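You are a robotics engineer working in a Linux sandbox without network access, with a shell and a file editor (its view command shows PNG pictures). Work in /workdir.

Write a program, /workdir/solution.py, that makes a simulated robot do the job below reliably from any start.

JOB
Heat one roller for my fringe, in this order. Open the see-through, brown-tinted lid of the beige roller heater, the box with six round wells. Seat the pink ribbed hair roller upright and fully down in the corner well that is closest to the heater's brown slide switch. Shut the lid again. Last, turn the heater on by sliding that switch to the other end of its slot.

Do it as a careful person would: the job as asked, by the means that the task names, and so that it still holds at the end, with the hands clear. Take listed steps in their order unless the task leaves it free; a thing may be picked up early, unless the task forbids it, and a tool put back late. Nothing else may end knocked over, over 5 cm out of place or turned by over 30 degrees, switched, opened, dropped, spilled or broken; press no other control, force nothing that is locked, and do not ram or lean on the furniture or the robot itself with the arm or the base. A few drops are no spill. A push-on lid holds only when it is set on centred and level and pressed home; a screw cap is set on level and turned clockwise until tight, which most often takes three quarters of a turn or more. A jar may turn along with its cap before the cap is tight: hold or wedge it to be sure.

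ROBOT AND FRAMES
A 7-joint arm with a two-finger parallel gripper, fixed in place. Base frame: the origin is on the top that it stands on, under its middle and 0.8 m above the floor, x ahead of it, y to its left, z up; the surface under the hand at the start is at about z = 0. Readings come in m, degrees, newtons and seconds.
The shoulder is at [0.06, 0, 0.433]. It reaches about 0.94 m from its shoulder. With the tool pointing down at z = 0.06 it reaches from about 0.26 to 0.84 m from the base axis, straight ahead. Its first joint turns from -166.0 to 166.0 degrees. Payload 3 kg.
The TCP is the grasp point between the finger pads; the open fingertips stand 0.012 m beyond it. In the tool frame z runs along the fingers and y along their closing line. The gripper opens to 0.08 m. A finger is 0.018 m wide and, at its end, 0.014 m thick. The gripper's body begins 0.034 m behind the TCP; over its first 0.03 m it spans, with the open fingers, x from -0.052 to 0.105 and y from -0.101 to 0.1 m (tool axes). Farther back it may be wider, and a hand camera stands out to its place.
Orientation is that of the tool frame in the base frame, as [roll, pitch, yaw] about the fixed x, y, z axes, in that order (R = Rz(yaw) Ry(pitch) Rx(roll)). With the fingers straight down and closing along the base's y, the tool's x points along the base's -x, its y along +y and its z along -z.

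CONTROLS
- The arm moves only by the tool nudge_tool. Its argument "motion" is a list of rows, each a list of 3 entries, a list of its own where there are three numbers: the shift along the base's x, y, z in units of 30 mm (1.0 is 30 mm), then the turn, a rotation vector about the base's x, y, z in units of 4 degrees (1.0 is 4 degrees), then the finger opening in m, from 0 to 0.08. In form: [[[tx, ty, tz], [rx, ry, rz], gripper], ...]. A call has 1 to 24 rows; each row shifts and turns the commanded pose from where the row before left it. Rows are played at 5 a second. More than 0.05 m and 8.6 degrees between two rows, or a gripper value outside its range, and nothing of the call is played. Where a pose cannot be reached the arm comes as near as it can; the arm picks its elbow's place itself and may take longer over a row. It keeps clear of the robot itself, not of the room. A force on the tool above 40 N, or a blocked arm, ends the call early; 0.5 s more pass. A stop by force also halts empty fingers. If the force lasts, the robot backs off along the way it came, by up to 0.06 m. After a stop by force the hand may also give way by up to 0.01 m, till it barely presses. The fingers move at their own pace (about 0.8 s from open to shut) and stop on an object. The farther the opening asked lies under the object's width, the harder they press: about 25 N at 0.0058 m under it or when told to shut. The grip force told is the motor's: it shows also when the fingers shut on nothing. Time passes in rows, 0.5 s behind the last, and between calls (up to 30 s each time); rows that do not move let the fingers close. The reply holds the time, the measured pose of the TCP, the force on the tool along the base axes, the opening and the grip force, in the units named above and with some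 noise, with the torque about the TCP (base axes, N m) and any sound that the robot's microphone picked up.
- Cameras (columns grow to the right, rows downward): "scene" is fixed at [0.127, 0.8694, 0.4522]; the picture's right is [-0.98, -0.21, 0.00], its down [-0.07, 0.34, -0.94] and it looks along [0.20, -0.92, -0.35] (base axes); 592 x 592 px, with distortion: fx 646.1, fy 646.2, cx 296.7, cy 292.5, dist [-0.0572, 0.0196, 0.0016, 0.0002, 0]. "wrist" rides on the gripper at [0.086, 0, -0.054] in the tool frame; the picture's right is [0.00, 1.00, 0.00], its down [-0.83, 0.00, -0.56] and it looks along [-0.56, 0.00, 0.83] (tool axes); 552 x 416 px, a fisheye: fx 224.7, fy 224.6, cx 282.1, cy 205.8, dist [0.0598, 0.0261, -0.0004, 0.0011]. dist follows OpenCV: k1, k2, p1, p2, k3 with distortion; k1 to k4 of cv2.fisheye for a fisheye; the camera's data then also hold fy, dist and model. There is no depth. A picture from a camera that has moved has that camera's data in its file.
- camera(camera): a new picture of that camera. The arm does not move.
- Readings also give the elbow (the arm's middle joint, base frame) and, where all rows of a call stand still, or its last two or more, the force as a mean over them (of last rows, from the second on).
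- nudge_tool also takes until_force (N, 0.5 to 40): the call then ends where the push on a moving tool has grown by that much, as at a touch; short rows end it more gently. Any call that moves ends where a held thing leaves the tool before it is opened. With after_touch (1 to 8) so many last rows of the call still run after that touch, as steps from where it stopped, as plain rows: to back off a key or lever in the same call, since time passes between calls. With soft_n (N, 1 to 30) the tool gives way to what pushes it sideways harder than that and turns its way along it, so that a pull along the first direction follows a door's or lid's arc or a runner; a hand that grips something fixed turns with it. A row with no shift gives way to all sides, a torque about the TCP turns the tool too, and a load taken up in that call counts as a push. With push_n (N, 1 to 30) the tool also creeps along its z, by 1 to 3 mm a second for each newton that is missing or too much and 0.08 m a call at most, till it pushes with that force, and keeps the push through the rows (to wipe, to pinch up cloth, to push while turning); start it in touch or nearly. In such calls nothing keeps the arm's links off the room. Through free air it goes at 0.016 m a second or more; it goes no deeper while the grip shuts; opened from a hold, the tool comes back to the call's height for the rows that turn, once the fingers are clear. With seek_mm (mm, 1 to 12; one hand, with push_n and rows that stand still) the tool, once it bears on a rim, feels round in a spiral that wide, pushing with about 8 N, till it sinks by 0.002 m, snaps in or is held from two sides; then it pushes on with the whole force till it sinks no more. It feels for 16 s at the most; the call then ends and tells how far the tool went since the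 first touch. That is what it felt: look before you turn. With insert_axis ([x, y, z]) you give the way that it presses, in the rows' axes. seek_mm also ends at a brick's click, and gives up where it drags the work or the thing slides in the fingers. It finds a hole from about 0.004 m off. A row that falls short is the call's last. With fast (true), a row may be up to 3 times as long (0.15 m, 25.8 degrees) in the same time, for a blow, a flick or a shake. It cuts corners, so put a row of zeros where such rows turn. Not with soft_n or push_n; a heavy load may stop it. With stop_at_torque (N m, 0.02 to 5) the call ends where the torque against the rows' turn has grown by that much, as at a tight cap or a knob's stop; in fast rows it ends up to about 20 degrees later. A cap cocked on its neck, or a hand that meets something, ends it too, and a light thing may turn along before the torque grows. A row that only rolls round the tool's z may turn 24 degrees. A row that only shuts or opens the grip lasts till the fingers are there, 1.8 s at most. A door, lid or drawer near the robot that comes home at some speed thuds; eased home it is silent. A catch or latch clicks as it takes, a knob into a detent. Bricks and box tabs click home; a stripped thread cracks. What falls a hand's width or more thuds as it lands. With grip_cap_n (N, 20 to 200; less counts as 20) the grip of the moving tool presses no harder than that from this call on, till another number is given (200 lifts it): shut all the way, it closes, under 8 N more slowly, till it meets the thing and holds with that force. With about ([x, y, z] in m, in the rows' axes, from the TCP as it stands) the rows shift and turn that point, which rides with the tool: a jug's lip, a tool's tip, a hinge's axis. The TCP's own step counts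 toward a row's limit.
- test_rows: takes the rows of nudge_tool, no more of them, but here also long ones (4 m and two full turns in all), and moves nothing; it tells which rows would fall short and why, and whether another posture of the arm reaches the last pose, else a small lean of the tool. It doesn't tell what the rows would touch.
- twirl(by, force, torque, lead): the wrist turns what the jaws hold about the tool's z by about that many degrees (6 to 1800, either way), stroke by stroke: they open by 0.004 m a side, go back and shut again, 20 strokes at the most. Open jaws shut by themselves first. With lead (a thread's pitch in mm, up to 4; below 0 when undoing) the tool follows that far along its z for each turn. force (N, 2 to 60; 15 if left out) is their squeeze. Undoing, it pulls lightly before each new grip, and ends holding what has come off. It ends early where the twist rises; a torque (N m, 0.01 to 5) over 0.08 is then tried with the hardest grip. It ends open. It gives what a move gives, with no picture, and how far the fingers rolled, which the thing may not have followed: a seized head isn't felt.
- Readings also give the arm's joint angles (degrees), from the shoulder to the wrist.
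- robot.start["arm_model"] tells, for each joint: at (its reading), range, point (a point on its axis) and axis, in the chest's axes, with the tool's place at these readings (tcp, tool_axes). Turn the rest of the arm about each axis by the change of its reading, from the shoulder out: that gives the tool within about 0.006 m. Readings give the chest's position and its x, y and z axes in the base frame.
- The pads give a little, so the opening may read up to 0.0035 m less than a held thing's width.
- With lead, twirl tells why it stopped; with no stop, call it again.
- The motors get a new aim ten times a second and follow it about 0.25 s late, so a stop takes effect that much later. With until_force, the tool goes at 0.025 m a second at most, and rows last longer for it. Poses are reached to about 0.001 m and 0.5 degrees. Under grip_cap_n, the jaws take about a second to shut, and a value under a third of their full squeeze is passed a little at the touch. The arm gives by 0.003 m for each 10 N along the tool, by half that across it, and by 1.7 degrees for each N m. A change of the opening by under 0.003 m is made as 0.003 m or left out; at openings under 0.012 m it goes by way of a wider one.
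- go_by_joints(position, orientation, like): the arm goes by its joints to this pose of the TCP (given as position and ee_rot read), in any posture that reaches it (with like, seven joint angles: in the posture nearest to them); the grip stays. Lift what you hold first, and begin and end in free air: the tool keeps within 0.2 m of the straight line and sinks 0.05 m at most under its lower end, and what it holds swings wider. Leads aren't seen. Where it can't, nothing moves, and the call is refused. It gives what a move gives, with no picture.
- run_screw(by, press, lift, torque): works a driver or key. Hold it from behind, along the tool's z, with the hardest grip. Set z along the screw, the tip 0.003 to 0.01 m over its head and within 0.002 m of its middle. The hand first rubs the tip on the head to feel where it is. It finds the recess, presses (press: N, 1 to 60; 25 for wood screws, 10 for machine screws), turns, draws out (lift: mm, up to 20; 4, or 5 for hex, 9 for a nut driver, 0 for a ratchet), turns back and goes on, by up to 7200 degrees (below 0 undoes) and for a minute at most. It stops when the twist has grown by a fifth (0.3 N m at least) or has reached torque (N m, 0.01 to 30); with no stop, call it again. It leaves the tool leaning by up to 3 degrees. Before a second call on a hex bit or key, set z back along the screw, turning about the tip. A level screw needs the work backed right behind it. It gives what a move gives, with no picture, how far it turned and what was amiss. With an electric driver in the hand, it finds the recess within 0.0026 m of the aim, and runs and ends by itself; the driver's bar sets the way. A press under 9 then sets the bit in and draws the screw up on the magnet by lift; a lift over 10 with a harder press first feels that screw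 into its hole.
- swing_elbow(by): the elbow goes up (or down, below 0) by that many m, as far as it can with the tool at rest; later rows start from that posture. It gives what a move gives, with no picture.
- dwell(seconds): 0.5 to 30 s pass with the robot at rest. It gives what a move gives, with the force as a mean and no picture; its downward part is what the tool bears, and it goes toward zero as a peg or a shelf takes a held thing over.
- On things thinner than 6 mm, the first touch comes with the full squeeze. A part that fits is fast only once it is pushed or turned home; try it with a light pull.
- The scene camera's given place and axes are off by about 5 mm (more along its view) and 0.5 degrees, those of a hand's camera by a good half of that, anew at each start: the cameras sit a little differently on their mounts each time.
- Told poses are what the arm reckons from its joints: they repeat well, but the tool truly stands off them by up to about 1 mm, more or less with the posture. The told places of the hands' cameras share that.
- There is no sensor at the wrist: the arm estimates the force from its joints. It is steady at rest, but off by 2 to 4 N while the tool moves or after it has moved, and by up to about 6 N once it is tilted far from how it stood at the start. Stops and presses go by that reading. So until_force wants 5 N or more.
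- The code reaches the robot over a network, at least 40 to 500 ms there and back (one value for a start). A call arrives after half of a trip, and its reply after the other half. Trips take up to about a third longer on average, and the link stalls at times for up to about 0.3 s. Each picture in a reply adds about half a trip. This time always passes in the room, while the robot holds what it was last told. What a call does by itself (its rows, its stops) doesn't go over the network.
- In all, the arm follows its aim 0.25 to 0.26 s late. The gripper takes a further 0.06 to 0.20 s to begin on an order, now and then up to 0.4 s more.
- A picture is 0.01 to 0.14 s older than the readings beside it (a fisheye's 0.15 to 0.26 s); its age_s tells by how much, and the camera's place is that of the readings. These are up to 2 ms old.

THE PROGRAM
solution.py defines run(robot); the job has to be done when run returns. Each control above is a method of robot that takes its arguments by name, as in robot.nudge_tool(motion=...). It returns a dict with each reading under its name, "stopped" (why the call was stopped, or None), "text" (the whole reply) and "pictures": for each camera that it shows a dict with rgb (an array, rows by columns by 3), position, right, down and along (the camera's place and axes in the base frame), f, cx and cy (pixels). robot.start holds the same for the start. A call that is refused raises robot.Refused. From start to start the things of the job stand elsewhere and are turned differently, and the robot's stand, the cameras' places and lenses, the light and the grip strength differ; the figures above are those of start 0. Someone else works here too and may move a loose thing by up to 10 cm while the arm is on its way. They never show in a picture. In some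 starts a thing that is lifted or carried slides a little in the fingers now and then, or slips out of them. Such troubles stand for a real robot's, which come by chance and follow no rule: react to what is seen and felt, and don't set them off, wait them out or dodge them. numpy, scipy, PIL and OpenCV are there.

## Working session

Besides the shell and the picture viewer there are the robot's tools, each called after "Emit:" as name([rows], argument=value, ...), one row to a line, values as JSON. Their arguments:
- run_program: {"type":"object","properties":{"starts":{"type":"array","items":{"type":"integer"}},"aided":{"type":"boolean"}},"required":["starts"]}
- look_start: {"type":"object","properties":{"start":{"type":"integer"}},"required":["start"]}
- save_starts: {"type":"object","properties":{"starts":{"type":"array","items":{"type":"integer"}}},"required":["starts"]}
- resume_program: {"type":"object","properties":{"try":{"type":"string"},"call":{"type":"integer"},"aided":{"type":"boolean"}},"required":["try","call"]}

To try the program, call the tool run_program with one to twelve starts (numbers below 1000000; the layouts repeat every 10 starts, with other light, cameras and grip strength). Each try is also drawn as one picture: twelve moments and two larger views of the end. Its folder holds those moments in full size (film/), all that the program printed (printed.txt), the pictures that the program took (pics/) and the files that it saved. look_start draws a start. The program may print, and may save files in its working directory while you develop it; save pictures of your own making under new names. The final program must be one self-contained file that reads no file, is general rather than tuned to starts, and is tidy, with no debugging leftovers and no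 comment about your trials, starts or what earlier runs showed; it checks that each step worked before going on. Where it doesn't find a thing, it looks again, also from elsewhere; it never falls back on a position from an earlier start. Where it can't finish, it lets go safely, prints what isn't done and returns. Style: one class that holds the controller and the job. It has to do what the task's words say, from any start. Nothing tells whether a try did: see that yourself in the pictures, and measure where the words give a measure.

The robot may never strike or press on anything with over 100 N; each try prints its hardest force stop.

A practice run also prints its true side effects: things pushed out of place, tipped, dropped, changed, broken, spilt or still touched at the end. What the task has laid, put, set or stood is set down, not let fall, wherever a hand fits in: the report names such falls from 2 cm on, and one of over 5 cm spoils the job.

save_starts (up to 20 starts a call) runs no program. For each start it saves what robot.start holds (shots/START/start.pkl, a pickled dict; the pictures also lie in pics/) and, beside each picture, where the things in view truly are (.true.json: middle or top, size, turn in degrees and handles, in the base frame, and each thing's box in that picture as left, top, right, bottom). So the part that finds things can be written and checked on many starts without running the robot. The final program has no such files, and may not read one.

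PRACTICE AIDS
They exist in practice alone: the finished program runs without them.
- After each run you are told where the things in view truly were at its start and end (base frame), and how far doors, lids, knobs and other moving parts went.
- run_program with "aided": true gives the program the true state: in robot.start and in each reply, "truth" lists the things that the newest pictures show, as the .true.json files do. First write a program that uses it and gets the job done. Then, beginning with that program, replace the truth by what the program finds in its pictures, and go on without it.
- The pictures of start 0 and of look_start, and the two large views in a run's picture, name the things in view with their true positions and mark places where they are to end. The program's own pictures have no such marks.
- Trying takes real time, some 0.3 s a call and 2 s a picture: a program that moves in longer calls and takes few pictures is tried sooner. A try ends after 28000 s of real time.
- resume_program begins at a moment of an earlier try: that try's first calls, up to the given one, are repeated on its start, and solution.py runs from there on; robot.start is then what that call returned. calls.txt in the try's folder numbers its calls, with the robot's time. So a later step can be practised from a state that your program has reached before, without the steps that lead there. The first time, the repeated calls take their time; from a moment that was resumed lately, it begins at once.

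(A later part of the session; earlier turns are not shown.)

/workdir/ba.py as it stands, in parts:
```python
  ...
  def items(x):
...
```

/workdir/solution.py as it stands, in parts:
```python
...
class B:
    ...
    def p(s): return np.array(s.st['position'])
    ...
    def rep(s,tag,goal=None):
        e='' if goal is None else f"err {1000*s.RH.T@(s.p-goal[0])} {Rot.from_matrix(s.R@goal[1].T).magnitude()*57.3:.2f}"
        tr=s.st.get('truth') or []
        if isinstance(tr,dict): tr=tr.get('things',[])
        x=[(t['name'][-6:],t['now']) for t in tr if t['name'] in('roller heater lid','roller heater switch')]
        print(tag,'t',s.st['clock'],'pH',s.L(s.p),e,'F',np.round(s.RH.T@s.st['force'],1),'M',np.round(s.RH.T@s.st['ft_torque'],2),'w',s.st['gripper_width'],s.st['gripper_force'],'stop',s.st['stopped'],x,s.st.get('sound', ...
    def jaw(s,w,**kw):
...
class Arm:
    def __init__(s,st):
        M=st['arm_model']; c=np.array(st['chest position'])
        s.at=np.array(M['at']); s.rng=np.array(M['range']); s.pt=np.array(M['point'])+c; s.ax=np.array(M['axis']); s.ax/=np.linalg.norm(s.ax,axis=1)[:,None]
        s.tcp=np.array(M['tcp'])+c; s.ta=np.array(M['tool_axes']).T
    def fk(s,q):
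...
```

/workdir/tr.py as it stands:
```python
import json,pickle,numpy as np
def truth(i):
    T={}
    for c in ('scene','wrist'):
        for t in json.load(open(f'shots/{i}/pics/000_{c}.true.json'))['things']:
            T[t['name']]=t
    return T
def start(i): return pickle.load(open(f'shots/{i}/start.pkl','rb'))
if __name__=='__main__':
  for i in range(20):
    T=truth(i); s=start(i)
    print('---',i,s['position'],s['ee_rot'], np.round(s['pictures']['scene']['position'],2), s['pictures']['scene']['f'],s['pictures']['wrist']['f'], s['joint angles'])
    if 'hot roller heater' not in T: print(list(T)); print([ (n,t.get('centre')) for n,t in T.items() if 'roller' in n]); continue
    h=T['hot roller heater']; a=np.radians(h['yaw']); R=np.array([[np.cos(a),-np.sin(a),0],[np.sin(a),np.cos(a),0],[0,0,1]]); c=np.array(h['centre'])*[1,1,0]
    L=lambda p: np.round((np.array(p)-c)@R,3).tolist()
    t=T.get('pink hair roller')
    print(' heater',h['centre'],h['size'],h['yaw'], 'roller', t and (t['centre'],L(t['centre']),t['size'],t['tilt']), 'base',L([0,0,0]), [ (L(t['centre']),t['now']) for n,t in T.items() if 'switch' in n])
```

```bash
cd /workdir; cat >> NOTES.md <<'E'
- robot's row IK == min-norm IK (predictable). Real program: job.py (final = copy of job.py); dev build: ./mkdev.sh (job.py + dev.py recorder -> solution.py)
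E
cat > job.py <<'E'
"""Heat one hair roller: open the heater's lid, seat the roller, shut the lid, switch on.

Poses are 4 x 4 matrices in the base frame. The heater's frame has its origin on the table under
the middle of the body, x to the right as seen from the front, y to the hinge and z up.
Things are found by their colour first and then measured by fitting their outlines to the edges
in the pictures of the wrist camera, whose mount is calibrated on the finger pads.
"""
from types import SimpleNamespace

import cv2
import numpy as np
from scipy.ndimage import gaussian_filter1d
from scipy.optimize import least_squares
from scipy.spatial.transform import Rotation

X, Y, Z = np.eye(3)

# The heater's shape, in its own frame (m).
LEDGE_Z = 0.0537
PLATE = (0.0436, 0.0816, -0.0756, -0.0597)
LAMPS = ((-0.0706, -0.0679, 0.0544), (-0.0506, -0.0679, 0.0544))
LAMP_RADIUS = 0.0037
KNOB = ((0.048, -0.0733, 0.05), (0.0595, -0.0621, 0.0652))
KNOB_TRAVEL = 0.018
WELLS = np.array([(x, y, 0.0531) for x in (-0.0616, 0, 0.0616) for y in (-0.0127, 0.047)])
WELL_RADII = (0.019, 0.0224)
WELL_FLOOR = 0.03
HINGE = np.array([0, 0.0905, 0.0575])
LID = ((-0.1025, -0.0445, 0.0555), (0.1025, 0.0855, 0.1095))
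TAB = ((-0.02, -0.043, 0.109), (0.02, -0.035, 0.126))
TAB_HOLD = np.array([0, -0.039, 0.124])
LID_OPEN = 90

# The roller's shape (m).
ROLLER_RADIUS = 0.0165
ROLLER_HALF = 0.0333
ROLLER_HOLD = 0.05

# The finger pads, in the tool frame (m).
PAD_SIDE, PAD_THICK, PAD_BACK, PAD_TIP = 0.0094, 0.0096, -0.003, 0.0116
PAD_MIDDLE = 0.003
WIDE = 0.08


def unit(v):
    v = np.asarray(v, float)
    return v / np.maximum(np.linalg.norm(v, axis=-1, keepdims=True), 1e-12)


def frame(shift=(0, 0, 0), turn=(0, 0, 0)):
    """The pose with this shift and this rotation vector (radians)."""
    pose = np.eye(4)
    pose[:3, :3] = cv2.Rodrigues(np.array(turn, float))[0]
    pose[:3, 3] = shift
    return pose


def turned(axis, degrees, about=(0, 0, 0)):
    return frame(about, np.radians(degrees) * axis) @ frame(-np.asarray(about, float))


def inverse(pose):
    return np.linalg.inv(pose)


def place(pose, points):
    return np.asarray(points, float) @ pose[:3, :3].T + pose[:3, 3]


def difference(start, end):
    """The shift and the rotation vector, in base axes, that lead from one pose to the other."""
    return end[:3, 3] - start[:3, 3], Rotation.from_matrix(end[:3, :3] @ start[:3, :3].T).as_rotvec()


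def between(start, poses, step, turn=7.0):
    """The straight ways through the poses, cut into steps of at most step (m) and turn (degrees)."""
    way = []
    for end in poses:
        shift, spin = difference(start, end)
        count = int(np.ceil(max(np.linalg.norm(shift) / step, np.degrees(np.linalg.norm(spin)) / turn, 1)))
        for share in np.arange(1, count + 1) / count:
            pose = frame(turn=spin * share) @ start
            pose[:3, 3] = start[:3, 3] + shift * share
            way.append(pose)
        start = end
    return way


def along(centre, axis):
    """A pose at this centre whose z is this axis."""
    axis = unit(axis) * (1 if axis[2] >= 0 else -1)
    return frame(centre, unit(np.cross(Z, axis)) * np.arccos(min(axis[2], 1.0)))


def slant(axis):
    """The angle of an axis to the vertical, in degrees."""
    return np.degrees(np.arccos(min(abs(axis[2]), 1.0)))


def grid(*ranges):
    return np.stack(np.meshgrid(*ranges, indexing="ij"), -1).reshape(-1, len(ranges))


# An edge is an array of samples: each has a point, the tangent there and the outward direction.

def line_edge(start, end, count, outward):
    points = np.linspace(start, end, count)
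    return np.stack(np.broadcast_arrays(points, unit(np.subtract(end, start)), outward), 1)


def ring_edge(centre, radius, count, sense=1):
    angles = np.linspace(0, 2 * np.pi, count, endpoint=False)[:, None]
    spokes = np.cos(angles) * X + np.sin(angles) * Y
    return np.stack([centre + radius * spokes, np.cross(Z, spokes), sense * spokes], 1)


def outline(core, face_a, face_b, rounding, eye):
    """The samples of a rounded edge between two faces that lie on the outline seen from the eye."""
    sight = eye - core[:, 0]
    outward = unit(np.cross(core[:, 1], sight))
    outward *= np.sign((outward * (face_a + face_b)).sum(1))[:, None]
    seen = (face_a * sight).sum(1) * (face_b * sight).sum(1) < 0
    return np.stack([core[:, 0] + rounding * outward, core[:, 1], outward], 1)[seen]


def box_outline(box, rounding, count, eye):
    middle, half = np.mean(box, 0), np.subtract(box[1], box[0]) / 2 - rounding
    edges = []
    for run, first, second in ((X, Y, Z), (Y, Z, X), (Z, X, Y)):
        for a, b in grid((-1, 1), (-1, 1)):
            corner = middle + half * (a * first + b * second)
            core = line_edge(corner - 0.85 * half * run, corner + 0.85 * half * run, count, first)
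            edges.append(outline(core, a * first, b * second, rounding, eye))
    return np.concatenate(edges)


def roller_outline(eye):
    rounding = 0.0012
    edges = []
    for end in (-1, 1):
        core = ring_edge(end * (ROLLER_HALF - rounding) * Z, ROLLER_RADIUS - rounding, 40)
        edges.append(outline(core, core[:, 2], end * Z, rounding, eye))
    return np.concatenate(edges)


def knob_outline(eye):
    edges = box_outline(KNOB, 0.001, 6, eye)
    return edges[edges[:, 0, 2] > LEDGE_Z + 0.003]


def lid_outline(eye):
    return np.concatenate([box_outline(LID, 0.003, 12, eye), box_outline(TAB, 0.003, 10, eye)])


def ledge_edges(_eye):
    """The rims of the switch plate and of the lamps; the outward side is the brighter one."""
    left, right, front, back = PLATE
    z = LEDGE_Z
    return np.concatenate([
        line_edge((left + 0.002, front, z), (right - 0.002, front, z), 10, -Y),
        line_edge((left + 0.002, back, z), (right - 0.002, back, z), 6, Y),
        line_edge((left, front + 0.002, z), (left, back - 0.002, z), 4, -X),
        line_edge((right, front + 0.002, z), (right, back - 0.002, z), 4, X),
        *(ring_edge(lamp, LAMP_RADIUS, 8) for lamp in LAMPS)])


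def well_edges(_eye):
    """Both sides of the wells' bright rims."""
    return np.concatenate([ring_edge(well, radius, 16, sense)
                           for well in WELLS for radius, sense in zip(WELL_RADII, (1, -1))])


def pad_edges(opening):
    """The rims of the black finger pads, in the tool frame."""
    edges = []
    for side in (-1, 1):
        inner, outer, joint = (side * (opening / 2 + d) for d in (0.0025, 0.0065, PAD_THICK))
        edges += [line_edge((PAD_SIDE, joint, -0.001), (PAD_SIDE, joint, 0.009), 7, side * Y),
                  line_edge((PAD_SIDE, inner, PAD_TIP), (PAD_SIDE, outer, PAD_TIP), 4, Z),
                  line_edge((-PAD_SIDE, inner, PAD_BACK), (-PAD_SIDE, outer, PAD_BACK), 3, -X)]
    return np.concatenate(edges)


def project(view, points):
    """The pixels of points that are given in the camera's frame."""
    x, y, z = np.moveaxis(points, -1, 0)
    k = view.dist
    if view.fisheye:
        radius = np.hypot(x, y) + 1e-12
        angle = np.minimum(np.arctan2(radius, z), 1.6)
        square = angle * angle
        gain = angle * (1 + square * (k[0] + square * (k[1] + square * (k[2] + square * k[3])))) / radius
        u, v = x * gain, y * gain
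    else:
        a, b = (np.clip(c / np.maximum(z, 1e-6), -1.2, 1.2) for c in (x, y))
        square = a * a + b * b
        gain = 1 + square * (k[0] + square * (k[1] + square * k[4]))
        u = a * gain + 2 * k[2] * a * b + k[3] * (square + 2 * a * a)
        v = b * gain + 2 * k[3] * a * b + k[2] * (square + 2 * b * b)
    return np.stack([u, v], -1) * view.focal + view.centre


def sample(image, pixels):
    """The image's values at these pixels; zero outside of it."""
    flat = pixels.reshape(-1, 2).astype(np.float32)
    padded = np.concatenate([flat, np.zeros((1024 - len(flat) % 1024, 2), np.float32)]).reshape(-1, 1024, 2)
    values = cv2.remap(image, padded, None, cv2.INTER_LINEAR).reshape(-1, *image.shape[2:])
    return values[:len(flat)].reshape(*pixels.shape[:-1], *image.shape[2:])


def edge_pixels(view, pose, edges):
    """The pixels of an edge whose frame has this pose in the camera's, and its outward normals."""
    at, ahead, outside = (project(view, place(pose, edges[:, 0] + 1e-4 * step))
                          for step in (0, edges[:, 1], edges[:, 2]))
    normals = unit((ahead - at)[:, ::-1] * (1, -1))
    return at, normals * np.sign(((outside - at) * normals).sum(1))[:, None]


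def find_steps(image, pixels, normals, reach):
    """How far along each normal the image rises most steeply, and how steep it is there."""
    offsets = np.arange(-reach - 2, reach + 2.01, 0.5)
    lines = pixels[:, None] + normals[:, None] * offsets[:, None]
    sideways = (normals[:, ::-1] * (1, -1))[:, None]
    profile = np.mean([sample(image, lines + s * sideways) for s in (-1, 0, 1)], 0)
    slope = 2 * gaussian_filter1d(profile, 1.4, axis=1, order=1)
    if slope.ndim == 3:
        shade = slope.mean(2)
        slope = np.sqrt(shade ** 2 + 6 * ((slope - shade[..., None]) ** 2).sum(2))
    peak = np.argmax(slope[:, 4:-4], 1) + 4
    before, top, after = (slope[np.arange(len(peak)), peak + d] for d in (-1, 0, 1))
    real = (top >= before) & (top >= after)
    finer = 0.25 * (before - after) / np.minimum(before - 2 * top + after, -1e-9)
    return offsets[peak] + finer * real, top * real


class RollerHeaterJob:
    """The robot's controller and the job that it does."""

    def __init__(self, robot):
        self.robot = robot
        self.state = robot.start
        self.opening = WIDE
        arm, chest = robot.start["arm_model"], np.array(robot.start["chest position"])
        self.joint_zero = np.array(arm["at"], float)
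        self.joint_range = np.array(arm["range"], float)
        self.joint_points = np.array(arm["point"]) + chest
        self.joint_axes = unit(arm["axis"])
        self.tool_zero = frame(np.add(arm["tcp"], chest), Rotation.from_matrix(np.transpose(arm["tool_axes"])).as_rotvec())
        self.camera_in_tool = inverse(self.tool) @ self.told_pose(robot.start["pictures"]["wrist"])
        self.mount = np.eye(4)
        self.heater = None
        self.lid_angle = 0.0
        self.surveys = []

    # ------------------------------------------------------------------ the arm

    @property
    def tool(self):
        turn = Rotation.from_euler("xyz", self.state["ee_rot"], degrees=True)
        return frame(self.state["position"], turn.as_rotvec())

    @property
    def width(self):
        return self.state["gripper_width"]

    @property
    def force(self):
        return np.array(self.state["force"])

    def play(self, start, way, **options):
        """Make the steps from start along the way; False if the robot stopped early."""
        rows = []
        for pose in way:
            shift, spin = difference(start, pose)
            rows.append([(shift / 0.03).tolist(), (np.degrees(spin) / 4).tolist(), self.opening])
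            start = pose
        for first in range(0, len(rows), 24):
            self.state = self.robot.nudge_tool(motion=rows[first:first + 24], **options)
            if self.state["stopped"]:
                return False
        return True

    def move(self, *poses, step=0.03, **options):
        return self.play(self.tool, between(self.tool, poses, step), **options)

    def travel(self, *poses, step=0.03):
        """Move through free air and make sure that the hand arrives."""
        for _ in range(2):
            if not self.move(*poses, step=step):
                raise RuntimeError(f"the arm was stopped on its way ({self.state['stopped']})")
            shift, spin = difference(self.tool, poses[-1])
            if np.linalg.norm(shift) < 0.004 and np.linalg.norm(spin) < 0.03:
                return
            poses = poses[-1:]
        raise RuntimeError("the arm does not reach a pose that it needs")

    def trim(self, pose):
        """Take out what is left of the error at the end of a move."""
        for _ in range(2):
            if np.linalg.norm(difference(self.tool, pose)[0]) > 0.0005:
                self.move(pose)

    def set_jaws(self, opening, squeeze=25):
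        self.opening = opening
        self.play(self.tool, [self.tool] * 2, grip_cap_n=squeeze)

    def kinematics(self, joints):
        """The tool's pose, its Jacobian and the joints' places at these joint angles."""
        link, points, axes = np.eye(4), [], []
        for point, axis, angle in zip(self.joint_points, self.joint_axes, joints - self.joint_zero):
            points.append(place(link, point))
            axes.append(link[:3, :3] @ axis)
            link = link @ turned(axis, angle, point)
        pose = link @ self.tool_zero
        return pose, np.hstack([np.cross(axes, pose[:3, 3] - points), axes]).T, np.array(points)

    def joints_for(self, pose, joints):
        """The joint angles at a near pose, found as the robot finds them: by the least motion."""
        for _ in range(2):
            reached, jacobian, _ = self.kinematics(joints)
            error = np.concatenate(difference(reached, pose))
            joints = joints + np.degrees(jacobian.T @ np.linalg.solve(jacobian @ jacobian.T + 1e-6 * np.eye(6), error))
        return joints

    def margin(self, joints, way):
        """How many degrees of room the joints keep along the way, from this posture on."""
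        least = 25.0
        for pose in way:
            before, joints = joints, self.joints_for(pose, joints)
            room = np.minimum(joints - self.joint_range[:, 0], self.joint_range[:, 1] - joints)
            room[3] *= 2
            least = min(least, room.min(), 45 - np.abs(joints - before).max())
            if self.heater is not None:
                elbow = place(inverse(self.heater), self.kinematics(joints)[2][3])
                least = min(least, 200 * (HINGE[1] - elbow[1]), 200 * (elbow[2] - 0.45))
            if least < -20:
                break
        return least

    def swing(self, joints, sense):
        """The postures that the elbow passes as it swings one way while the tool stands still."""
        pose, jacobian, _ = self.kinematics(joints)
        heading = np.linalg.svd(jacobian)[2][-1] * sense
        postures = []
        while len(postures) < 50:
            free = np.linalg.svd(self.kinematics(joints)[1])[2][-1]
            heading = free * np.sign(free @ heading)
            joints = self.joints_for(pose, joints + 8 * heading)
            if np.any(joints < self.joint_range[:, 0]) or np.any(joints > self.joint_range[:, 1]):
                break
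            postures.append(joints)
        return postures

    def limber(self, *poses):
        """In free air: swing the elbow to where the arm follows the coming poses with most room."""
        way = between(self.tool, poses, 0.02, 6)
        joints = np.array(self.state["joint angles"], float)
        best, chain = self.margin(joints, way) + 3, []
        if best > 18:
            return
        for sense in (1, -1):
            postures = self.swing(joints, sense)
            for count in range(2, len(postures) + 1, 2):
                worth = self.margin(postures[count - 1], way) - 0.1 * count
                if worth > best:
                    best, chain = worth, postures[:count]
        pose = self.tool
        for posture, following in zip(chain, chain[1:] + [None]):
            if following is not None:
                midway = self.kinematics((joints + following) / 2)[0]
                if np.linalg.norm(difference(pose, midway)[0]) < 0.008:
                    continue
            angles = Rotation.from_matrix(pose[:3, :3]).as_euler("xyz", degrees=True)
            try:
                self.state = self.robot.go_by_joints(position=pose[:3, 3].tolist(), orientation=angles.tolist(),
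                                                     like=posture.tolist())
            except self.robot.Refused:
                return
            joints = posture

    def hand_at(self, point, tilt=0.0, yaw=0.0, reach=0.0):
        """The tool's pose with its point at this reach on a point of the heater's frame.

        The fingers point down and close along the heater's x, with the camera in front;
        tilt leans the hand to the front and yaw turns it about the vertical.
        """
        down = turned(unit(X - Y), 180)
        return self.heater @ frame(point) @ turned(Z, yaw) @ turned(X, tilt) @ down @ frame(-reach * Z)

    # ------------------------------------------------------------------ the cameras

    @staticmethod
    def told_pose(picture):
        axes = np.transpose([picture["right"], picture["down"], picture["along"]])
        return frame(picture["position"], Rotation.from_matrix(axes).as_rotvec())

    def view_of(self, picture):
        """A picture with its camera, its channels and the mask of where it shows the room."""
        rgb = picture["rgb"].astype(np.float32)
        view = SimpleNamespace(
            told=self.told_pose(picture), fisheye=picture["model"] == "fisheye", dist=np.array(picture["dist"]),
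            focal=np.array([picture["f"], picture["fy"]]), centre=np.array([picture["cx"], picture["cy"]]),
            opening=self.width, clear=np.ones(rgb.shape[:2], np.float32))
        if view.fisheye:
            self.mask_hand(view)
        view.clear[:3] = view.clear[-3:] = view.clear[:, :3] = view.clear[:, -3:] = 0
        room = view.clear > 0
        view.colour = rgb / np.median(rgb[room], 0).clip(8).astype(np.float32)
        view.grey = view.colour @ np.float32([0.2, 0.5, 0.3])
        red, green, blue = np.moveaxis(np.log(cv2.GaussianBlur(view.colour, (0, 0), 0.8) + 0.08), 2, 0)
        view.pink, view.warm = red + blue - 2 * green, red - blue
        view.pink -= np.median(view.pink[room])
        view.not_pink = -view.pink
        return view

    def mask_hand(self, view):
        rows, columns = np.indices(view.clear.shape)
        view.clear[np.hypot(columns - view.centre[0], rows - view.centre[1]) > 1.19 * view.focal[0]] = 0
        to_camera = inverse(self.camera_in_tool @ self.mount)
        body = project(view, place(to_camera, np.linspace((0.021, -0.12, -0.032), (0.021, 0.12, -0.032), 20)))
        cv2.fillPoly(view.clear, [np.int32(np.vstack([body, [(2000, 2000), (-2000, 2000)]]))], 0)
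        for side in (-1, 1):
            tip = grid((-0.011, 0.011), side * (view.opening / 2 + np.array([-0.001, 0.016])), (-0.005, 0.0135))
            root = grid((-0.013, 0.013), side * (view.opening / 2 + np.array([0.002, 0.029])), (-0.036, -0.017))
            for part in (tip, np.vstack([tip[::2], root])):
                self.mask_out(view, project(view, place(to_camera, part)))

    @staticmethod
    def mask_out(view, pixels):
        cv2.fillConvexPoly(view.clear, cv2.convexHull(np.int32(np.round(pixels))), 0)

    def look(self, camera="wrist"):
        return self.view_of(self.robot.camera(camera=camera)["pictures"][camera])

    def to_camera(self, view):
        """The transform from the base frame to the camera's."""
        return inverse(view.told @ self.mount if view.fisheye else view.told)

    def pixels(self, view, points):
        return project(view, place(self.to_camera(view), points))

    def fit(self, sightings, spread, reaches):
        """Fit parameters, expected at zero within their spread, so that edges meet the pictures'.

        sightings(parameters) lists (view, pose in the camera's frame, edges(eye), channel, mask).
        Returns the parameters and, for each sighting, how many of its samples found their edge
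        and how many were in sight.
        """
        spread = np.asarray(spread, float)
        scaled = np.zeros(len(spread))
        for reach in reaches:
            targets = []
            for view, pose, shape, channel, masked in sightings(scaled * spread):
                edges = shape(inverse(pose)[:3, 3])
                pixels, normals = edge_pixels(view, pose, edges)
                seen = sample(view.clear, pixels) > (0.99 if masked else -1)
                offsets, steepness = find_steps(getattr(view, channel), pixels[seen], normals[seen], reach)
                targets.append((edges[seen, 0], pixels[seen] + offsets[:, None] * normals[seen], normals[seen],
                                np.clip(steepness / 0.04 - 0.25, 0, 1)))

            def misses(values):
                return [((project(view, place(pose, points)) - found) * normals).sum(1)
                        for (view, pose, *_), (points, found, normals, _) in zip(sightings(values * spread), targets)]

            weights = np.concatenate([target[3] for target in targets]) / max(0.4, reach / 5)
            scaled = least_squares(lambda values: np.concatenate([np.concatenate(misses(values)) * weights, values]),
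                                   scaled, loss="cauchy", max_nfev=8).x
        support = [(np.sum((np.abs(miss) < 1) & (target[3] > 0.2)), len(miss))
                   for miss, target in zip(misses(scaled), targets)]
        return scaled * spread, np.array(support)

    @staticmethod
    def contrast(view, pose, shape, channel, limit, masked=True):
        """How much the channel rises outward across a shape's edges, summed over them."""
        pixels, normals = edge_pixels(view, pose, shape(inverse(pose)[:3, 3]))
        image = getattr(view, channel)
        rise = np.clip((sample(image, pixels + 2 * normals) - sample(image, pixels - 2 * normals)) / limit, -1, 1)
        return np.sum(rise * (sample(view.clear, pixels) > 0.99) if masked else rise)

    def calibrate_on_pads(self, views):
        """Find where the wrist camera sits, to a millimetre, from where it sees the finger pads."""
        def worth(shift):
            pose = inverse(self.camera_in_tool @ frame(shift))
            return sum(self.contrast(view, pose, lambda _: pad_edges(view.opening), "grey", 0.8, False) for view in views)

        best = np.zeros(3)
        for reach, step in ((0.009, 0.0015), (0.001, 0.0005)):
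            steps = np.arange(-reach, reach + step / 2, step)
            best = max(best + grid(steps, steps, steps), key=worth)
        self.mount = frame(best)

    # ------------------------------------------------------------------ finding the heater

    def spot_lid(self, views):
        """The places on the table, best first, that show the lid's tint and are about its size."""
        axis = np.arange(-0.9, 0.9, 0.01)
        cells = grid(axis, axis, [0.085])
        total, count = np.zeros((2, len(axis), len(axis)), np.float32)
        for view in views:
            pixels = self.pixels(view, cells)
            pink, seen = sample(view.pink, pixels), sample(view.clear, pixels)
            total += (seen * np.clip(pink / 0.08 - 0.6, 0, 1) * (pink < 0.42)).reshape(total.shape)
            count += seen.reshape(total.shape)
        tint = total / np.maximum(count, 0.7 + 0.2 * len(views))
        worth = (cv2.GaussianBlur(tint, (0, 0), 4.5) - 0.7 * cv2.GaussianBlur(tint, (0, 0), 14)).ravel()
        distance = np.linalg.norm(cells[:, :2], axis=1)
        worth[(distance < 0.27) | (distance > 0.8)] = 0
        spots = []
        while len(spots) < 3 and worth.max() > 0.1:
            spots.append(cells[np.argmax(worth)] * (1, 1, 0))
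            worth[np.linalg.norm(cells[:, :2] - spots[-1][:2], axis=1) < 0.15] = 0
        return spots

    def match_ledge(self, view, spot):
        """The heater's pose near this spot, from the pattern of plate and lamps on its bright ledge."""
        cell = 0.002
        xs, ys = np.arange(-0.098, 0.099, cell), np.arange(-0.082, -0.051, cell)
        x, y = np.meshgrid(xs, ys, indexing="ij")
        dark = (x > PLATE[0]) & (x < PLATE[1]) & (y > PLATE[2]) & (y < PLATE[3])
        lamps = np.any([np.hypot(x - lamp[0], y - lamp[1]) < LAMP_RADIUS for lamp in LAMPS], 0)
        pattern = cv2.GaussianBlur(np.float32(~(dark | lamps)), (0, 0), 0.8)
        halves = (slice(0, len(xs) // 2), slice(len(xs) // 2, len(xs)))
        axis = np.arange(-0.24, 0.24, cell)
        cells = grid(axis, axis, [LEDGE_Z]).reshape(len(axis), len(axis), 3)
        best, pose = 0.45, None
        for yaw in range(0, 360, 3):
            plane = frame(spot) @ turned(Z, yaw)
            flat = cv2.GaussianBlur(sample(view.grey, self.pixels(view, place(plane, cells))), (0, 0), 0.7)
            match = cv2.matchTemplate(flat, pattern, cv2.TM_CCOEFF_NORMED)
            match += sum(cv2.matchTemplate(flat, pattern[half], cv2.TM_CCOEFF_NORMED)[half.start:][:len(match)]
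                         for half in halves)
            i, j = np.unravel_index(np.argmax(match), match.shape)
            if match[i, j] / 3 > best:
                best, pose = match[i, j] / 3, plane @ frame((axis[i] - xs[0], axis[j] - ys[0], 0))
        return pose

    def fit_heater(self, views, guess, calibrate=False):
        """Measure the heater's pose, and with calibrate the camera's mount too; True if it fits."""
        shapes = [ledge_edges] + [well_edges] * (self.lid_angle > 60)

        def poses(values):
            mount = self.mount @ frame(values[4:7], values[7:]) if calibrate else self.mount
            return guess @ frame(values[:3] - guess[2, 3] * Z, values[3] * Z), mount

        def sightings(values):
            heater, mount = poses(values)
            seen = [(view, inverse(view.told @ mount) @ heater, shape, "grey", True) for view in views for shape in shapes]
            return seen + [(view, inverse(self.camera_in_tool @ mount), lambda _, v=view: pad_edges(v.opening), "grey", False)
                           for view in views if calibrate]

        spread = [0.004, 0.004, 0.0005, 0.03] + [0.002, 0.002, 0.002, 0.005, 0.005, 0.005] * calibrate
        values, support = self.fit(sightings, spread, (5, 3, 2, 1.5))
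        found, sought = support[:len(views) * len(shapes)].reshape(len(views), -1, 2).sum(1).T
        if found[-1] < 16 or np.any(found < 0.55 * sought):
            return False
        self.heater, self.mount = poses(values)
        return True

    def find_heater(self):
        """Look the table over for the heater and measure it from above."""
        start = self.robot.start["pictures"]
        self.calibrate_on_pads([self.view_of(start["wrist"])])
        views = [self.view_of(picture) for picture in start.values()]
        for spot in self.places_to_search(views):
            above = frame(spot + 0.33 * Z) @ turned(Y, 180)
            self.limber(above)
            self.travel(above)
            view = self.look()
            views.append(view)
            self.calibrate_on_pads([seen for seen in views if seen.fisheye][-2:])
            guess = self.match_ledge(view, spot)
            if guess is not None and self.fit_heater([view], guess):
                self.surveys = [view]
                return
        raise RuntimeError("the roller heater was not found")

    def places_to_search(self, views):
        """The spots that look like the lid in the views so far, then spots round about the hand."""
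        tried = []
        home = self.tool[:3, 3] * (1, 1, 0)
        sweep = [place(turned(Z, angle), home) * 0.85 for angle in (0, 25, -25)]
        for _ in range(6):
            fresh = [spot for spot in self.spot_lid(views) + sweep
                     if all(np.linalg.norm(spot - other) > 0.04 for other in tried)]
            if not fresh:
                return
            tried.append(fresh[0])
            yield fresh[0]

    def survey(self):
        """Find the heater, and calibrate the camera on it from several places."""
        self.find_heater()
        for _ in range(3):
            stations = [self.hand_at((-0.02, -0.1, 0.3)), self.hand_at((0, -0.03, 0.19))]
            self.limber(*stations)
            for station in stations:
                self.travel(station)
                self.surveys.append(self.look())
            if self.fit_heater(self.surveys, self.heater, calibrate=True):
                return
            self.track_heater()
            self.surveys = []
        raise RuntimeError("the roller heater could not be measured")

    def track_heater(self, view=None):
        """Measure the heater anew from here, or from above if it has moved; gives the view used."""
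        for attempt in range(3):
            view = view or self.look()
            if self.fit_heater([view], self.heater):
                return view
            guess = self.match_ledge(view, self.heater[:3, 3])
            if guess is not None and self.fit_heater([view], guess):
                return view
            view = None
            self.travel(frame((0.24 + 0.04 * attempt - self.tool[2, 3]) * Z) @ self.tool)
        raise RuntimeError("the roller heater was lost from sight")

    def measure_lid(self, view):
        """The lid's angle in degrees, or None if the view does not show it."""
        def pose(angle):
            return self.to_camera(view) @ self.heater @ turned(X, -angle, HINGE)

        rough = max(np.arange(-1, 103, 0.5), key=lambda a: self.contrast(view, pose(a), lid_outline, "not_pink", 0.12))
        values, support = self.fit(lambda v: [(view, pose(rough + v[0]), lid_outline, "colour", True)], [1], (3, 2))
        return rough + values[0] if support[0, 0] >= 10 else None

    def measure_knob(self, view):
        """How far the switch's knob stands from the left end of its slot."""
        def pose(slide):
            return self.to_camera(view) @ self.heater @ frame(slide * X)

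        rough = max(np.arange(-0.002, KNOB_TRAVEL + 0.003, 0.0005),
                    key=lambda s: self.contrast(view, pose(s), knob_outline, "grey", 0.6))
        values, support = self.fit(lambda v: [(view, pose(rough + v[0]), knob_outline, "grey", True)], [0.001], (2, 1.5))
        return rough + values[0] if support[0, 0] >= 4 else None

    # ------------------------------------------------------------------ finding the roller

    def roller_likeness(self, view, centres, axes):
        """For each pose: how well pink fills the roller's outline and ends at it (1 at best)."""
        likeness = np.clip((view.pink - 0.2) / 0.15, 0, 1)
        sight = unit(centres - inverse(self.to_camera(view))[:3, 3])
        across = unit(np.cross(axes, sight) + 1e-6 * X)
        ahead = np.cross(sight, across)
        bulge = ROLLER_RADIUS * np.abs((axes * sight).sum(1, keepdims=True))

        def mean_of(points):
            pixels = self.pixels(view, np.array(points))
            seen = sample(view.clear, pixels)
            return (sample(likeness, pixels) * seen).sum(0) / np.maximum(seen.sum(0), 1), seen.mean(0)

        def sides(gap):
            return [centres + axes * t + across * s * (ROLLER_RADIUS + gap)
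                    for t in (-0.028, -0.014, 0, 0.014, 0.028) for s in (-1, 1)]

        def ends(gap):
            return [centres + e * (axes * ROLLER_HALF + ahead * (bulge * np.sqrt(1 - s * s) + gap)) + across * s * ROLLER_RADIUS
                    for e in (-1, 1) for s in (-0.5, 0, 0.5)]

        inside, seen = mean_of(sides(-0.004) + sides(-0.012) + ends(-0.004))
        return inside - 0.5 * (mean_of(sides(0.004))[0] + mean_of(ends(0.004))[0]), seen > 0.7

    def best_roller(self, views, centres, axes):
        """The roller's pose among these centres and axes that suits the views best, or None."""
        pinkness = []
        for view in views:
            pixels = self.pixels(view, centres)
            pinkness.append(np.where(sample(view.clear, pixels) > 0.5, sample(view.pink, pixels), np.nan))
        centres = centres[(np.array(pinkness) > 0.25).any(0) & ~(np.array(pinkness) < 0.15).any(0)]
        if not len(centres):
            return 0, None
        centres, axes = np.repeat(centres, len(axes), 0), np.tile(axes, (len(centres), 1))
        likeness, seen = np.moveaxis([self.roller_likeness(view, centres, axes) for view in views], 1, 0)
        worth = (likeness * seen).sum(0) / np.maximum(seen.sum(0), 1)
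        best = np.argmax(worth)
        return worth[best], along(centres[best], axes[best])

    def fit_roller(self, views, guess, spread):
        """The roller's pose measured from a guess (spread: of x, y, z and two tilts), or None."""
        def pose(values):
            return guess @ frame(values[:3], (*values[3:], 0))

        for channel, reaches in (("not_pink", (6, 4)), ("colour", (2, 1.5))):
            values, support = self.fit(
                lambda v: [(view, self.to_camera(view) @ pose(v), roller_outline, channel, True) for view in views],
                spread, reaches)
            guess = pose(values)
        found, sought = support.sum(0)
        return guess if found >= max(14, 0.55 * sought) else None

    def roller_on_table(self, views, near, reach):
        """The pose of the roller where it stands or lies on the table within reach of a place."""
        axis = np.arange(-reach, reach, 0.004)
        flat = ring_edge(0, 1, 24)[:12, 0]
        worth, pose = max((self.best_roller(views, grid(near[0] + axis, near[1] + axis, [height]), axes)
                           for height, axes in ((ROLLER_HALF, [Z]), (ROLLER_RADIUS, flat))), key=lambda found: found[0])
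        if worth < 0.68:
            return None
        if slant(pose[:3, 2]) < 45:
            return self.fit_roller(views, pose, (0.003, 0.003, 0.0005, 0.002, 0.002))
        return self.fit_roller(views, pose, (0.003, 0.003, 0.003, 0.1, 0.1))

    def roller_in_hand(self, view):
        """The held roller's pose in the tool frame, or None."""
        tool = view.told @ inverse(self.camera_in_tool)
        centres = place(tool, grid(np.arange(-0.03, 0.031, 0.002), [0], np.arange(-0.01, 0.045, 0.002)))
        angles = np.radians(np.arange(-90, 90, 5))[:, None]
        worth, pose = self.best_roller([view], centres, (np.sin(angles) * X + np.cos(angles) * Z) @ tool[:3, :3].T)
        if worth < 0.6:
            return None
        pose[:3, :3] = np.transpose([np.cross(tool[:3, 1], pose[:3, 2]), tool[:3, 1], pose[:3, 2]])
        pose = self.fit_roller([view], pose, (0.003, 0.001, 0.003, 0.01, 0.06))
        return None if pose is None else inverse(tool) @ pose

    # ------------------------------------------------------------------ the lid

    def hand_on_tab(self, angle):
        """The pose that pinches the tab's ends; the tab turns between the pads as the lid swings."""
        point = place(turned(X, -angle, HINGE), TAB_HOLD)
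        return self.hand_at(point, tilt=np.interp(angle, (35, 90, 100), (0, 18, 22)), reach=PAD_MIDDLE)

    def swing_lid(self, angles, rest_force, **options):
        """Lead the pinched tab through these angles, yielding to forces across its way."""
        for start, end in zip(angles, angles[1:]):
            spoke = self.heater[:3, :3] @ unit(place(turned(X, -start, HINGE), TAB_HOLD) - HINGE)
            sideways = self.heater[:3, 0]
            strain = self.force - rest_force
            give = 0.0002 * (strain @ spoke) * spoke + 0.00012 * (strain @ sideways) * sideways
            shares = np.linspace(0, 1, int(np.ceil(abs(end - start) / 2.5)) + 1)
            way = [frame(give * share) @ self.hand_on_tab(start + (end - start) * share) for share in shares]
            if not self.play(way[0], way[1:], **options) or abs(self.width - 2 * TAB[1][0]) > 0.005:
                return False
        return True

    def lid_station(self):
        """The pose over the tab from which the lid is measured and taken."""
        return frame(0.035 * Z) @ self.hand_on_tab(self.lid_angle)

    def go_to_lid(self):
        """Bring the hand over the tab and measure the lid from there."""
        for _ in range(4):
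            station = self.lid_station()
            crest = frame(max(0.0, 0.225 - station[2, 3]) * Z * (self.lid_angle > 30)) @ station
            self.travel(frame(max(0.0, crest[2, 3] - self.tool[2, 3]) * Z) @ self.tool, crest, station)
            view = self.look() if self.lid_angle > 45 else self.track_heater()
            angle = self.measure_lid(view)
            if angle is not None:
                self.lid_angle = angle
                if np.linalg.norm(difference(self.tool, self.lid_station())[0]) < 0.015:
                    return
        raise RuntimeError("the lid could not be measured")

    def move_lid(self, goal):
        """Take the lid by its tab, from over it, swing it to the goal angle and let go of it."""
        start = self.lid_angle if self.lid_angle > 1.5 else 0
        hold = self.hand_on_tab(start)
        aside = frame(self.heater[:3, 1] * 0.002 * (start > 60))
        self.move(frame(0.02 * Z) @ aside @ hold, step=0.01)
        if self.move(aside @ hold, step=0.004, until_force=8):
            self.trim(hold)
            rest_force = self.force
            self.set_jaws(0)
            if abs(self.width - 2 * TAB[1][0]) < 0.004:
                marks = [a for a in (5, 15, 30, 45, 60, 75, 85) if min(start, goal) + 2 < a < max(start, goal) - 2]
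                marks = [start] + marks[::1 if goal > start else -1]
                if self.swing_lid(marks, rest_force):
                    self.swing_lid([marks[-1], goal or -1.5], rest_force, until_force=15)
                offset = place(inverse(self.heater), place(self.tool, PAD_MIDDLE * Z)) - HINGE
                rest = TAB_HOLD - HINGE
                self.lid_angle = max(0.0, np.degrees(np.arctan2(offset[1], offset[2]) - np.arctan2(rest[1], rest[2])))
        self.set_jaws(0.062)
        aside = frame(self.heater[:3, 1] * 0.002 * (self.lid_angle > 60))
        self.travel(aside @ self.tool, frame(0.035 * Z) @ aside @ self.tool, step=0.01)

    def set_lid(self, goal, tolerance):
        """Swing the lid until it is seen to stand at the goal angle."""
        self.set_jaws(0.062)
        for attempt in range(4):
            arc = [self.hand_on_tab(angle) for angle in np.linspace(self.lid_angle, goal, 8)]
            if attempt == 0:
                self.limber(self.lid_station(), *arc, frame(0.035 * Z) @ arc[-1])
            self.go_to_lid()
            if abs(self.lid_angle - goal) < tolerance:
                return
            if attempt < 3:
                self.move_lid(goal)
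        raise RuntimeError(f"the lid stays at {self.lid_angle:.0f} degrees")

    def open_lid(self):
        self.set_lid(LID_OPEN, 12)
        self.travel(self.hand_at((0, 0.02, 0.225)), self.hand_at((0, -0.03, 0.19)))
        self.track_heater()

    def shut_lid(self):
        self.set_lid(0, 0.8)

    # ------------------------------------------------------------------ the roller

    @property
    def well(self):
        """The middle of the rim of the corner well that is closest to the switch."""
        corners = WELLS[np.abs(WELLS[:, 0]) > 0.03]
        return corners[np.argmin(np.linalg.norm(corners - np.mean(KNOB, 0), axis=1))]

    def find_roller(self):
        for point in ((-0.02, -0.14, 0.27), (0.0, -0.25, 0.3)):
            self.limber(self.hand_at(point))
            self.travel(self.hand_at(point))
            view = self.look()
            pose = self.roller_on_table([view], self.tool[:3, 3], 0.45)
            if pose is not None:
                return pose
        raise RuntimeError("the roller was not found")

    def pick_roller(self):
        self.set_jaws(WIDE)
        roller = self.find_roller()
        yaw = 30

        def over(height):
            return self.hand_at(place(inverse(self.heater), roller[:3, 3] * (1, 1, 0) + height * Z), yaw=yaw)

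        self.limber(over(0.2), over(ROLLER_HOLD), over(0.135), self.hand_at(self.well + 0.085 * Z), self.hand_at(self.well + 0.02 * Z))
        self.travel(over(0.27))
        for height in (0.16, 0.1):
            self.travel(over(height))
            roller = self.roller_on_table([self.look()], roller[:3, 3], 0.15)
        self.trim(over(0.1))
        self.move(over(ROLLER_HOLD), step=0.005, until_force=8)
        self.trim(over(ROLLER_HOLD))
        self.set_jaws(0, 35)
        self.roller_in_hand(self.look())
        self.travel(over(0.135), step=0.015)

    def hand_for_roller(self, held, foot):
        """The tool's pose that has the held roller upright with its foot at a point of the heater."""
        axis = held[:3, 2] * np.sign(held[2, 2])
        lean = np.degrees(np.arctan2(axis[0], axis[2]))
        hand = self.hand_at(foot) @ turned(Y, -lean)
        return hand @ frame(-(held[:3, 3] + ROLLER_HALF * axis))

    def seat_roller(self):
        self.pick_roller()
        held = self.roller_in_hand(self.look())
        self.travel(self.hand_for_roller(held, self.well + (0, -0.13, 0.032)), self.hand_for_roller(held, self.well + 0.032 * Z), step=0.02)
        for height in (0.012, 0.005):
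            view = self.look()
            held = self.roller_in_hand(view)
            tool = view.told @ inverse(self.camera_in_tool)
            rims = np.concatenate([ring_edge(end * (ROLLER_HALF + 0.002) * Z, ROLLER_RADIUS + 0.002, 16) for end in (-1, 1)])
            self.mask_out(view, self.pixels(view, place(tool @ held, rims[:, 0])))
            self.track_heater(view)
            goal = self.hand_for_roller(held, self.well + height * Z)
            self.travel(goal, step=0.008)
            self.trim(goal)
        floor = self.well * (1, 1, 0) + WELL_FLOOR * Z
        self.move(self.hand_for_roller(held, floor - 0.004 * Z), step=0.002, until_force=6)
        self.roller_in_hand(self.look())
        self.set_jaws(0.055)
        self.travel(self.hand_at(self.well + 0.08 * Z), step=0.01)
        self.look()
        self.travel(self.hand_at((0.03, -0.03, 0.17)))
        self.track_heater()

    # ------------------------------------------------------------------ the switch

    def hand_on_knob(self, slide, clearance=0.0):
        point = np.mean(KNOB, 0) * (1, 1, 0) + (slide, 0, LEDGE_Z + 0.0055)
        return self.hand_at(point, tilt=12, reach=PAD_TIP + clearance)

    def switch_on(self):
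        """Pinch the knob and slide it over, bearing down on it so that the heater stays put."""
        station = lambda: self.hand_on_knob(KNOB_TRAVEL / 2, 0.075)
        self.limber(station(), self.hand_on_knob(0), self.hand_on_knob(KNOB_TRAVEL), station())
        self.opening = 0.032
        goal = None
        for attempt in range(4):
            self.travel(station())
            slide = self.measure_knob(self.track_heater())
            if slide is None:
                continue
            if goal is None:
                goal = KNOB_TRAVEL if slide < KNOB_TRAVEL / 2 else 0.0
            if abs(slide - goal) < 0.0012:
                return
            self.travel(self.hand_on_knob(slide, 0.02), step=0.015)
            self.trim(self.hand_on_knob(slide, 0.02))
            if self.move(self.hand_on_knob(slide), step=0.003, until_force=7):
                self.set_jaws(0, 30)
                if 0.007 < self.width < 0.015:
                    start = self.hand_on_knob(slide)
                    press = frame(-0.0025 * (1 + attempt / 2) * Z)
                    end = self.hand_on_knob(goal + np.sign(goal - slide) * 0.0025)
                    self.play(start, [press @ start])
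                    self.play(start, between(start, [end], 0.002))
                    self.play(end, [inverse(press) @ self.hand_on_knob(goal)])
            self.set_jaws(0.032)
            self.travel(self.tool @ frame(-0.03 * Z), step=0.01)
        raise RuntimeError("the switch was not seen at the other end of its slot")

    # ------------------------------------------------------------------ the job

    def run(self):
        steps = [("find the heater", self.survey), ("open the lid", self.open_lid), ("seat the roller", self.seat_roller),
                 ("shut the lid", self.shut_lid), ("switch the heater on", self.switch_on)]
        for index, (_, step) in enumerate(steps):
            try:
                step()
            except (RuntimeError, self.robot.Refused) as trouble:
                print(f"Not done: {', '.join(name for name, _ in steps[index:])}. Reason: {trouble}.")
                return
        self.opening = WIDE
        self.move(self.hand_at((0.02, -0.08, 0.22)))
        print("Done: the roller is in its well, the lid is shut and the heater is on.")


def run(robot):
    RollerHeaterJob(robot).run()
E
cat > dev.py <<'E'


# ======================= dev wrapper =======================
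import pickle, time, traceback, functools
np.set_printoptions(precision=4, suppress=True, linewidth=220)
class Rec:
    def __init__(s, robot):
        s.r = robot; s.start = robot.start; s.Refused = robot.Refused; s.log = [('start', {}, dict(robot.start))]; s.T = {}; s.job = None; s.note(robot.start)
    def note(s, o):
        for t in o.get('truth') or []: s.T[t['name']] = t
    def __getattr__(s, name):
        def call(**kw):
            try: o = getattr(s.r, name)(**kw)
            except s.Refused as e:
                s.log.append((name, kw, ('refused', str(e)))); print('   REFUSED', name, e); raise
            s.log.append((name, kw, dict(o))); s.note(o)
            if name != 'camera' and 'position' in o:
                H = s.job.heater if s.job.heater is not None else np.eye(4)
                ex = {k: v for k, v in o.items() if k not in ('stopped','text','clock','position','ee_rot','force','mean force','ft_torque','gripper_width','gripper_force','joint angles','elbow',"joints allow a turn about the tool's z of",'chest position','chest axes','truth','pictures')}
                op = {k: (np.round(v) if k == 'like' else v) for k, v in kw.items() if k not in ('motion', 'position', 'orientation')}
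                lid = s.T.get('roller heater lid', {}).get('now', ''); sw = s.T.get('roller heater switch', {}).get('now', '')
                print(f"  #{len(s.log)-1} {o['clock']:.0f}s", place(inverse(H), o['position']), 'F', np.round(H[:3, :3].T @ o['force']), 'w', o['gripper_width'], round(o['gripper_force']), 'q', np.round(o['joint angles']).astype(int), lid, sw, op or '', ex or '', (o['stopped'] or '')[:90])
            return o
        return call
def trueH(T):
    l = T.get('roller heater lid')
    if not l: return None
    w = np.array(T['front right roller well']['top']); k = np.array(l['pivot']); ax = l['axis']; yaw = np.arctan2(-ax[1], -ax[0])
    R = frame(turn=(0, 0, yaw)); c = (w - place(R, (0.0617, -0.0122, 0.03)) + k - place(R, (0, 0.0905, 0.058))) / 2
    return frame(c * (1, 1, 0)) @ R
def desc(p): return None if p is None else f"c {p[:3,3]} ax {np.round(p[:3,2],3)}"
def instrument(job, rec):
    def wrap(name, show):
        if not hasattr(job, name): return
        f = getattr(job, name)
        def g(*a, **k):
            t = time.process_time(); r = f(*a, **k)
            try: print(f'{name} [{time.process_time()-t:.1f}s]', show(r, a))
            except Exception: traceback.print_exc()
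            return r
        setattr(job, name, g)
    last = {}
    f0 = job.fit
    def fit(*a, **k):
        r = f0(*a, **k); last['s'] = r[1].tolist(); return r
    job.fit = fit
    def heater(r, a):
        H = trueH(rec.T); e = ''
        if H is not None and job.heater is not None:
            D = inverse(H) @ job.heater; e = f'err {np.round(D[:3,3]*1000,1)} {np.degrees(D[1,0]):.1f}'
        return f"{r} {e} {last['s']} at {None if job.heater is None else job.heater[:3,3]}"
    def rol(r, a):
        t = rec.T.get('pink hair roller'); e = ''
        if t and r is not None: e = f"errH {np.round(job.heater[:3,:3].T@(r[:3,3]-t['centre'])*1000,1)} tilt {t['tilt']}"
        return f"{desc(r)} {e} {last['s']}"
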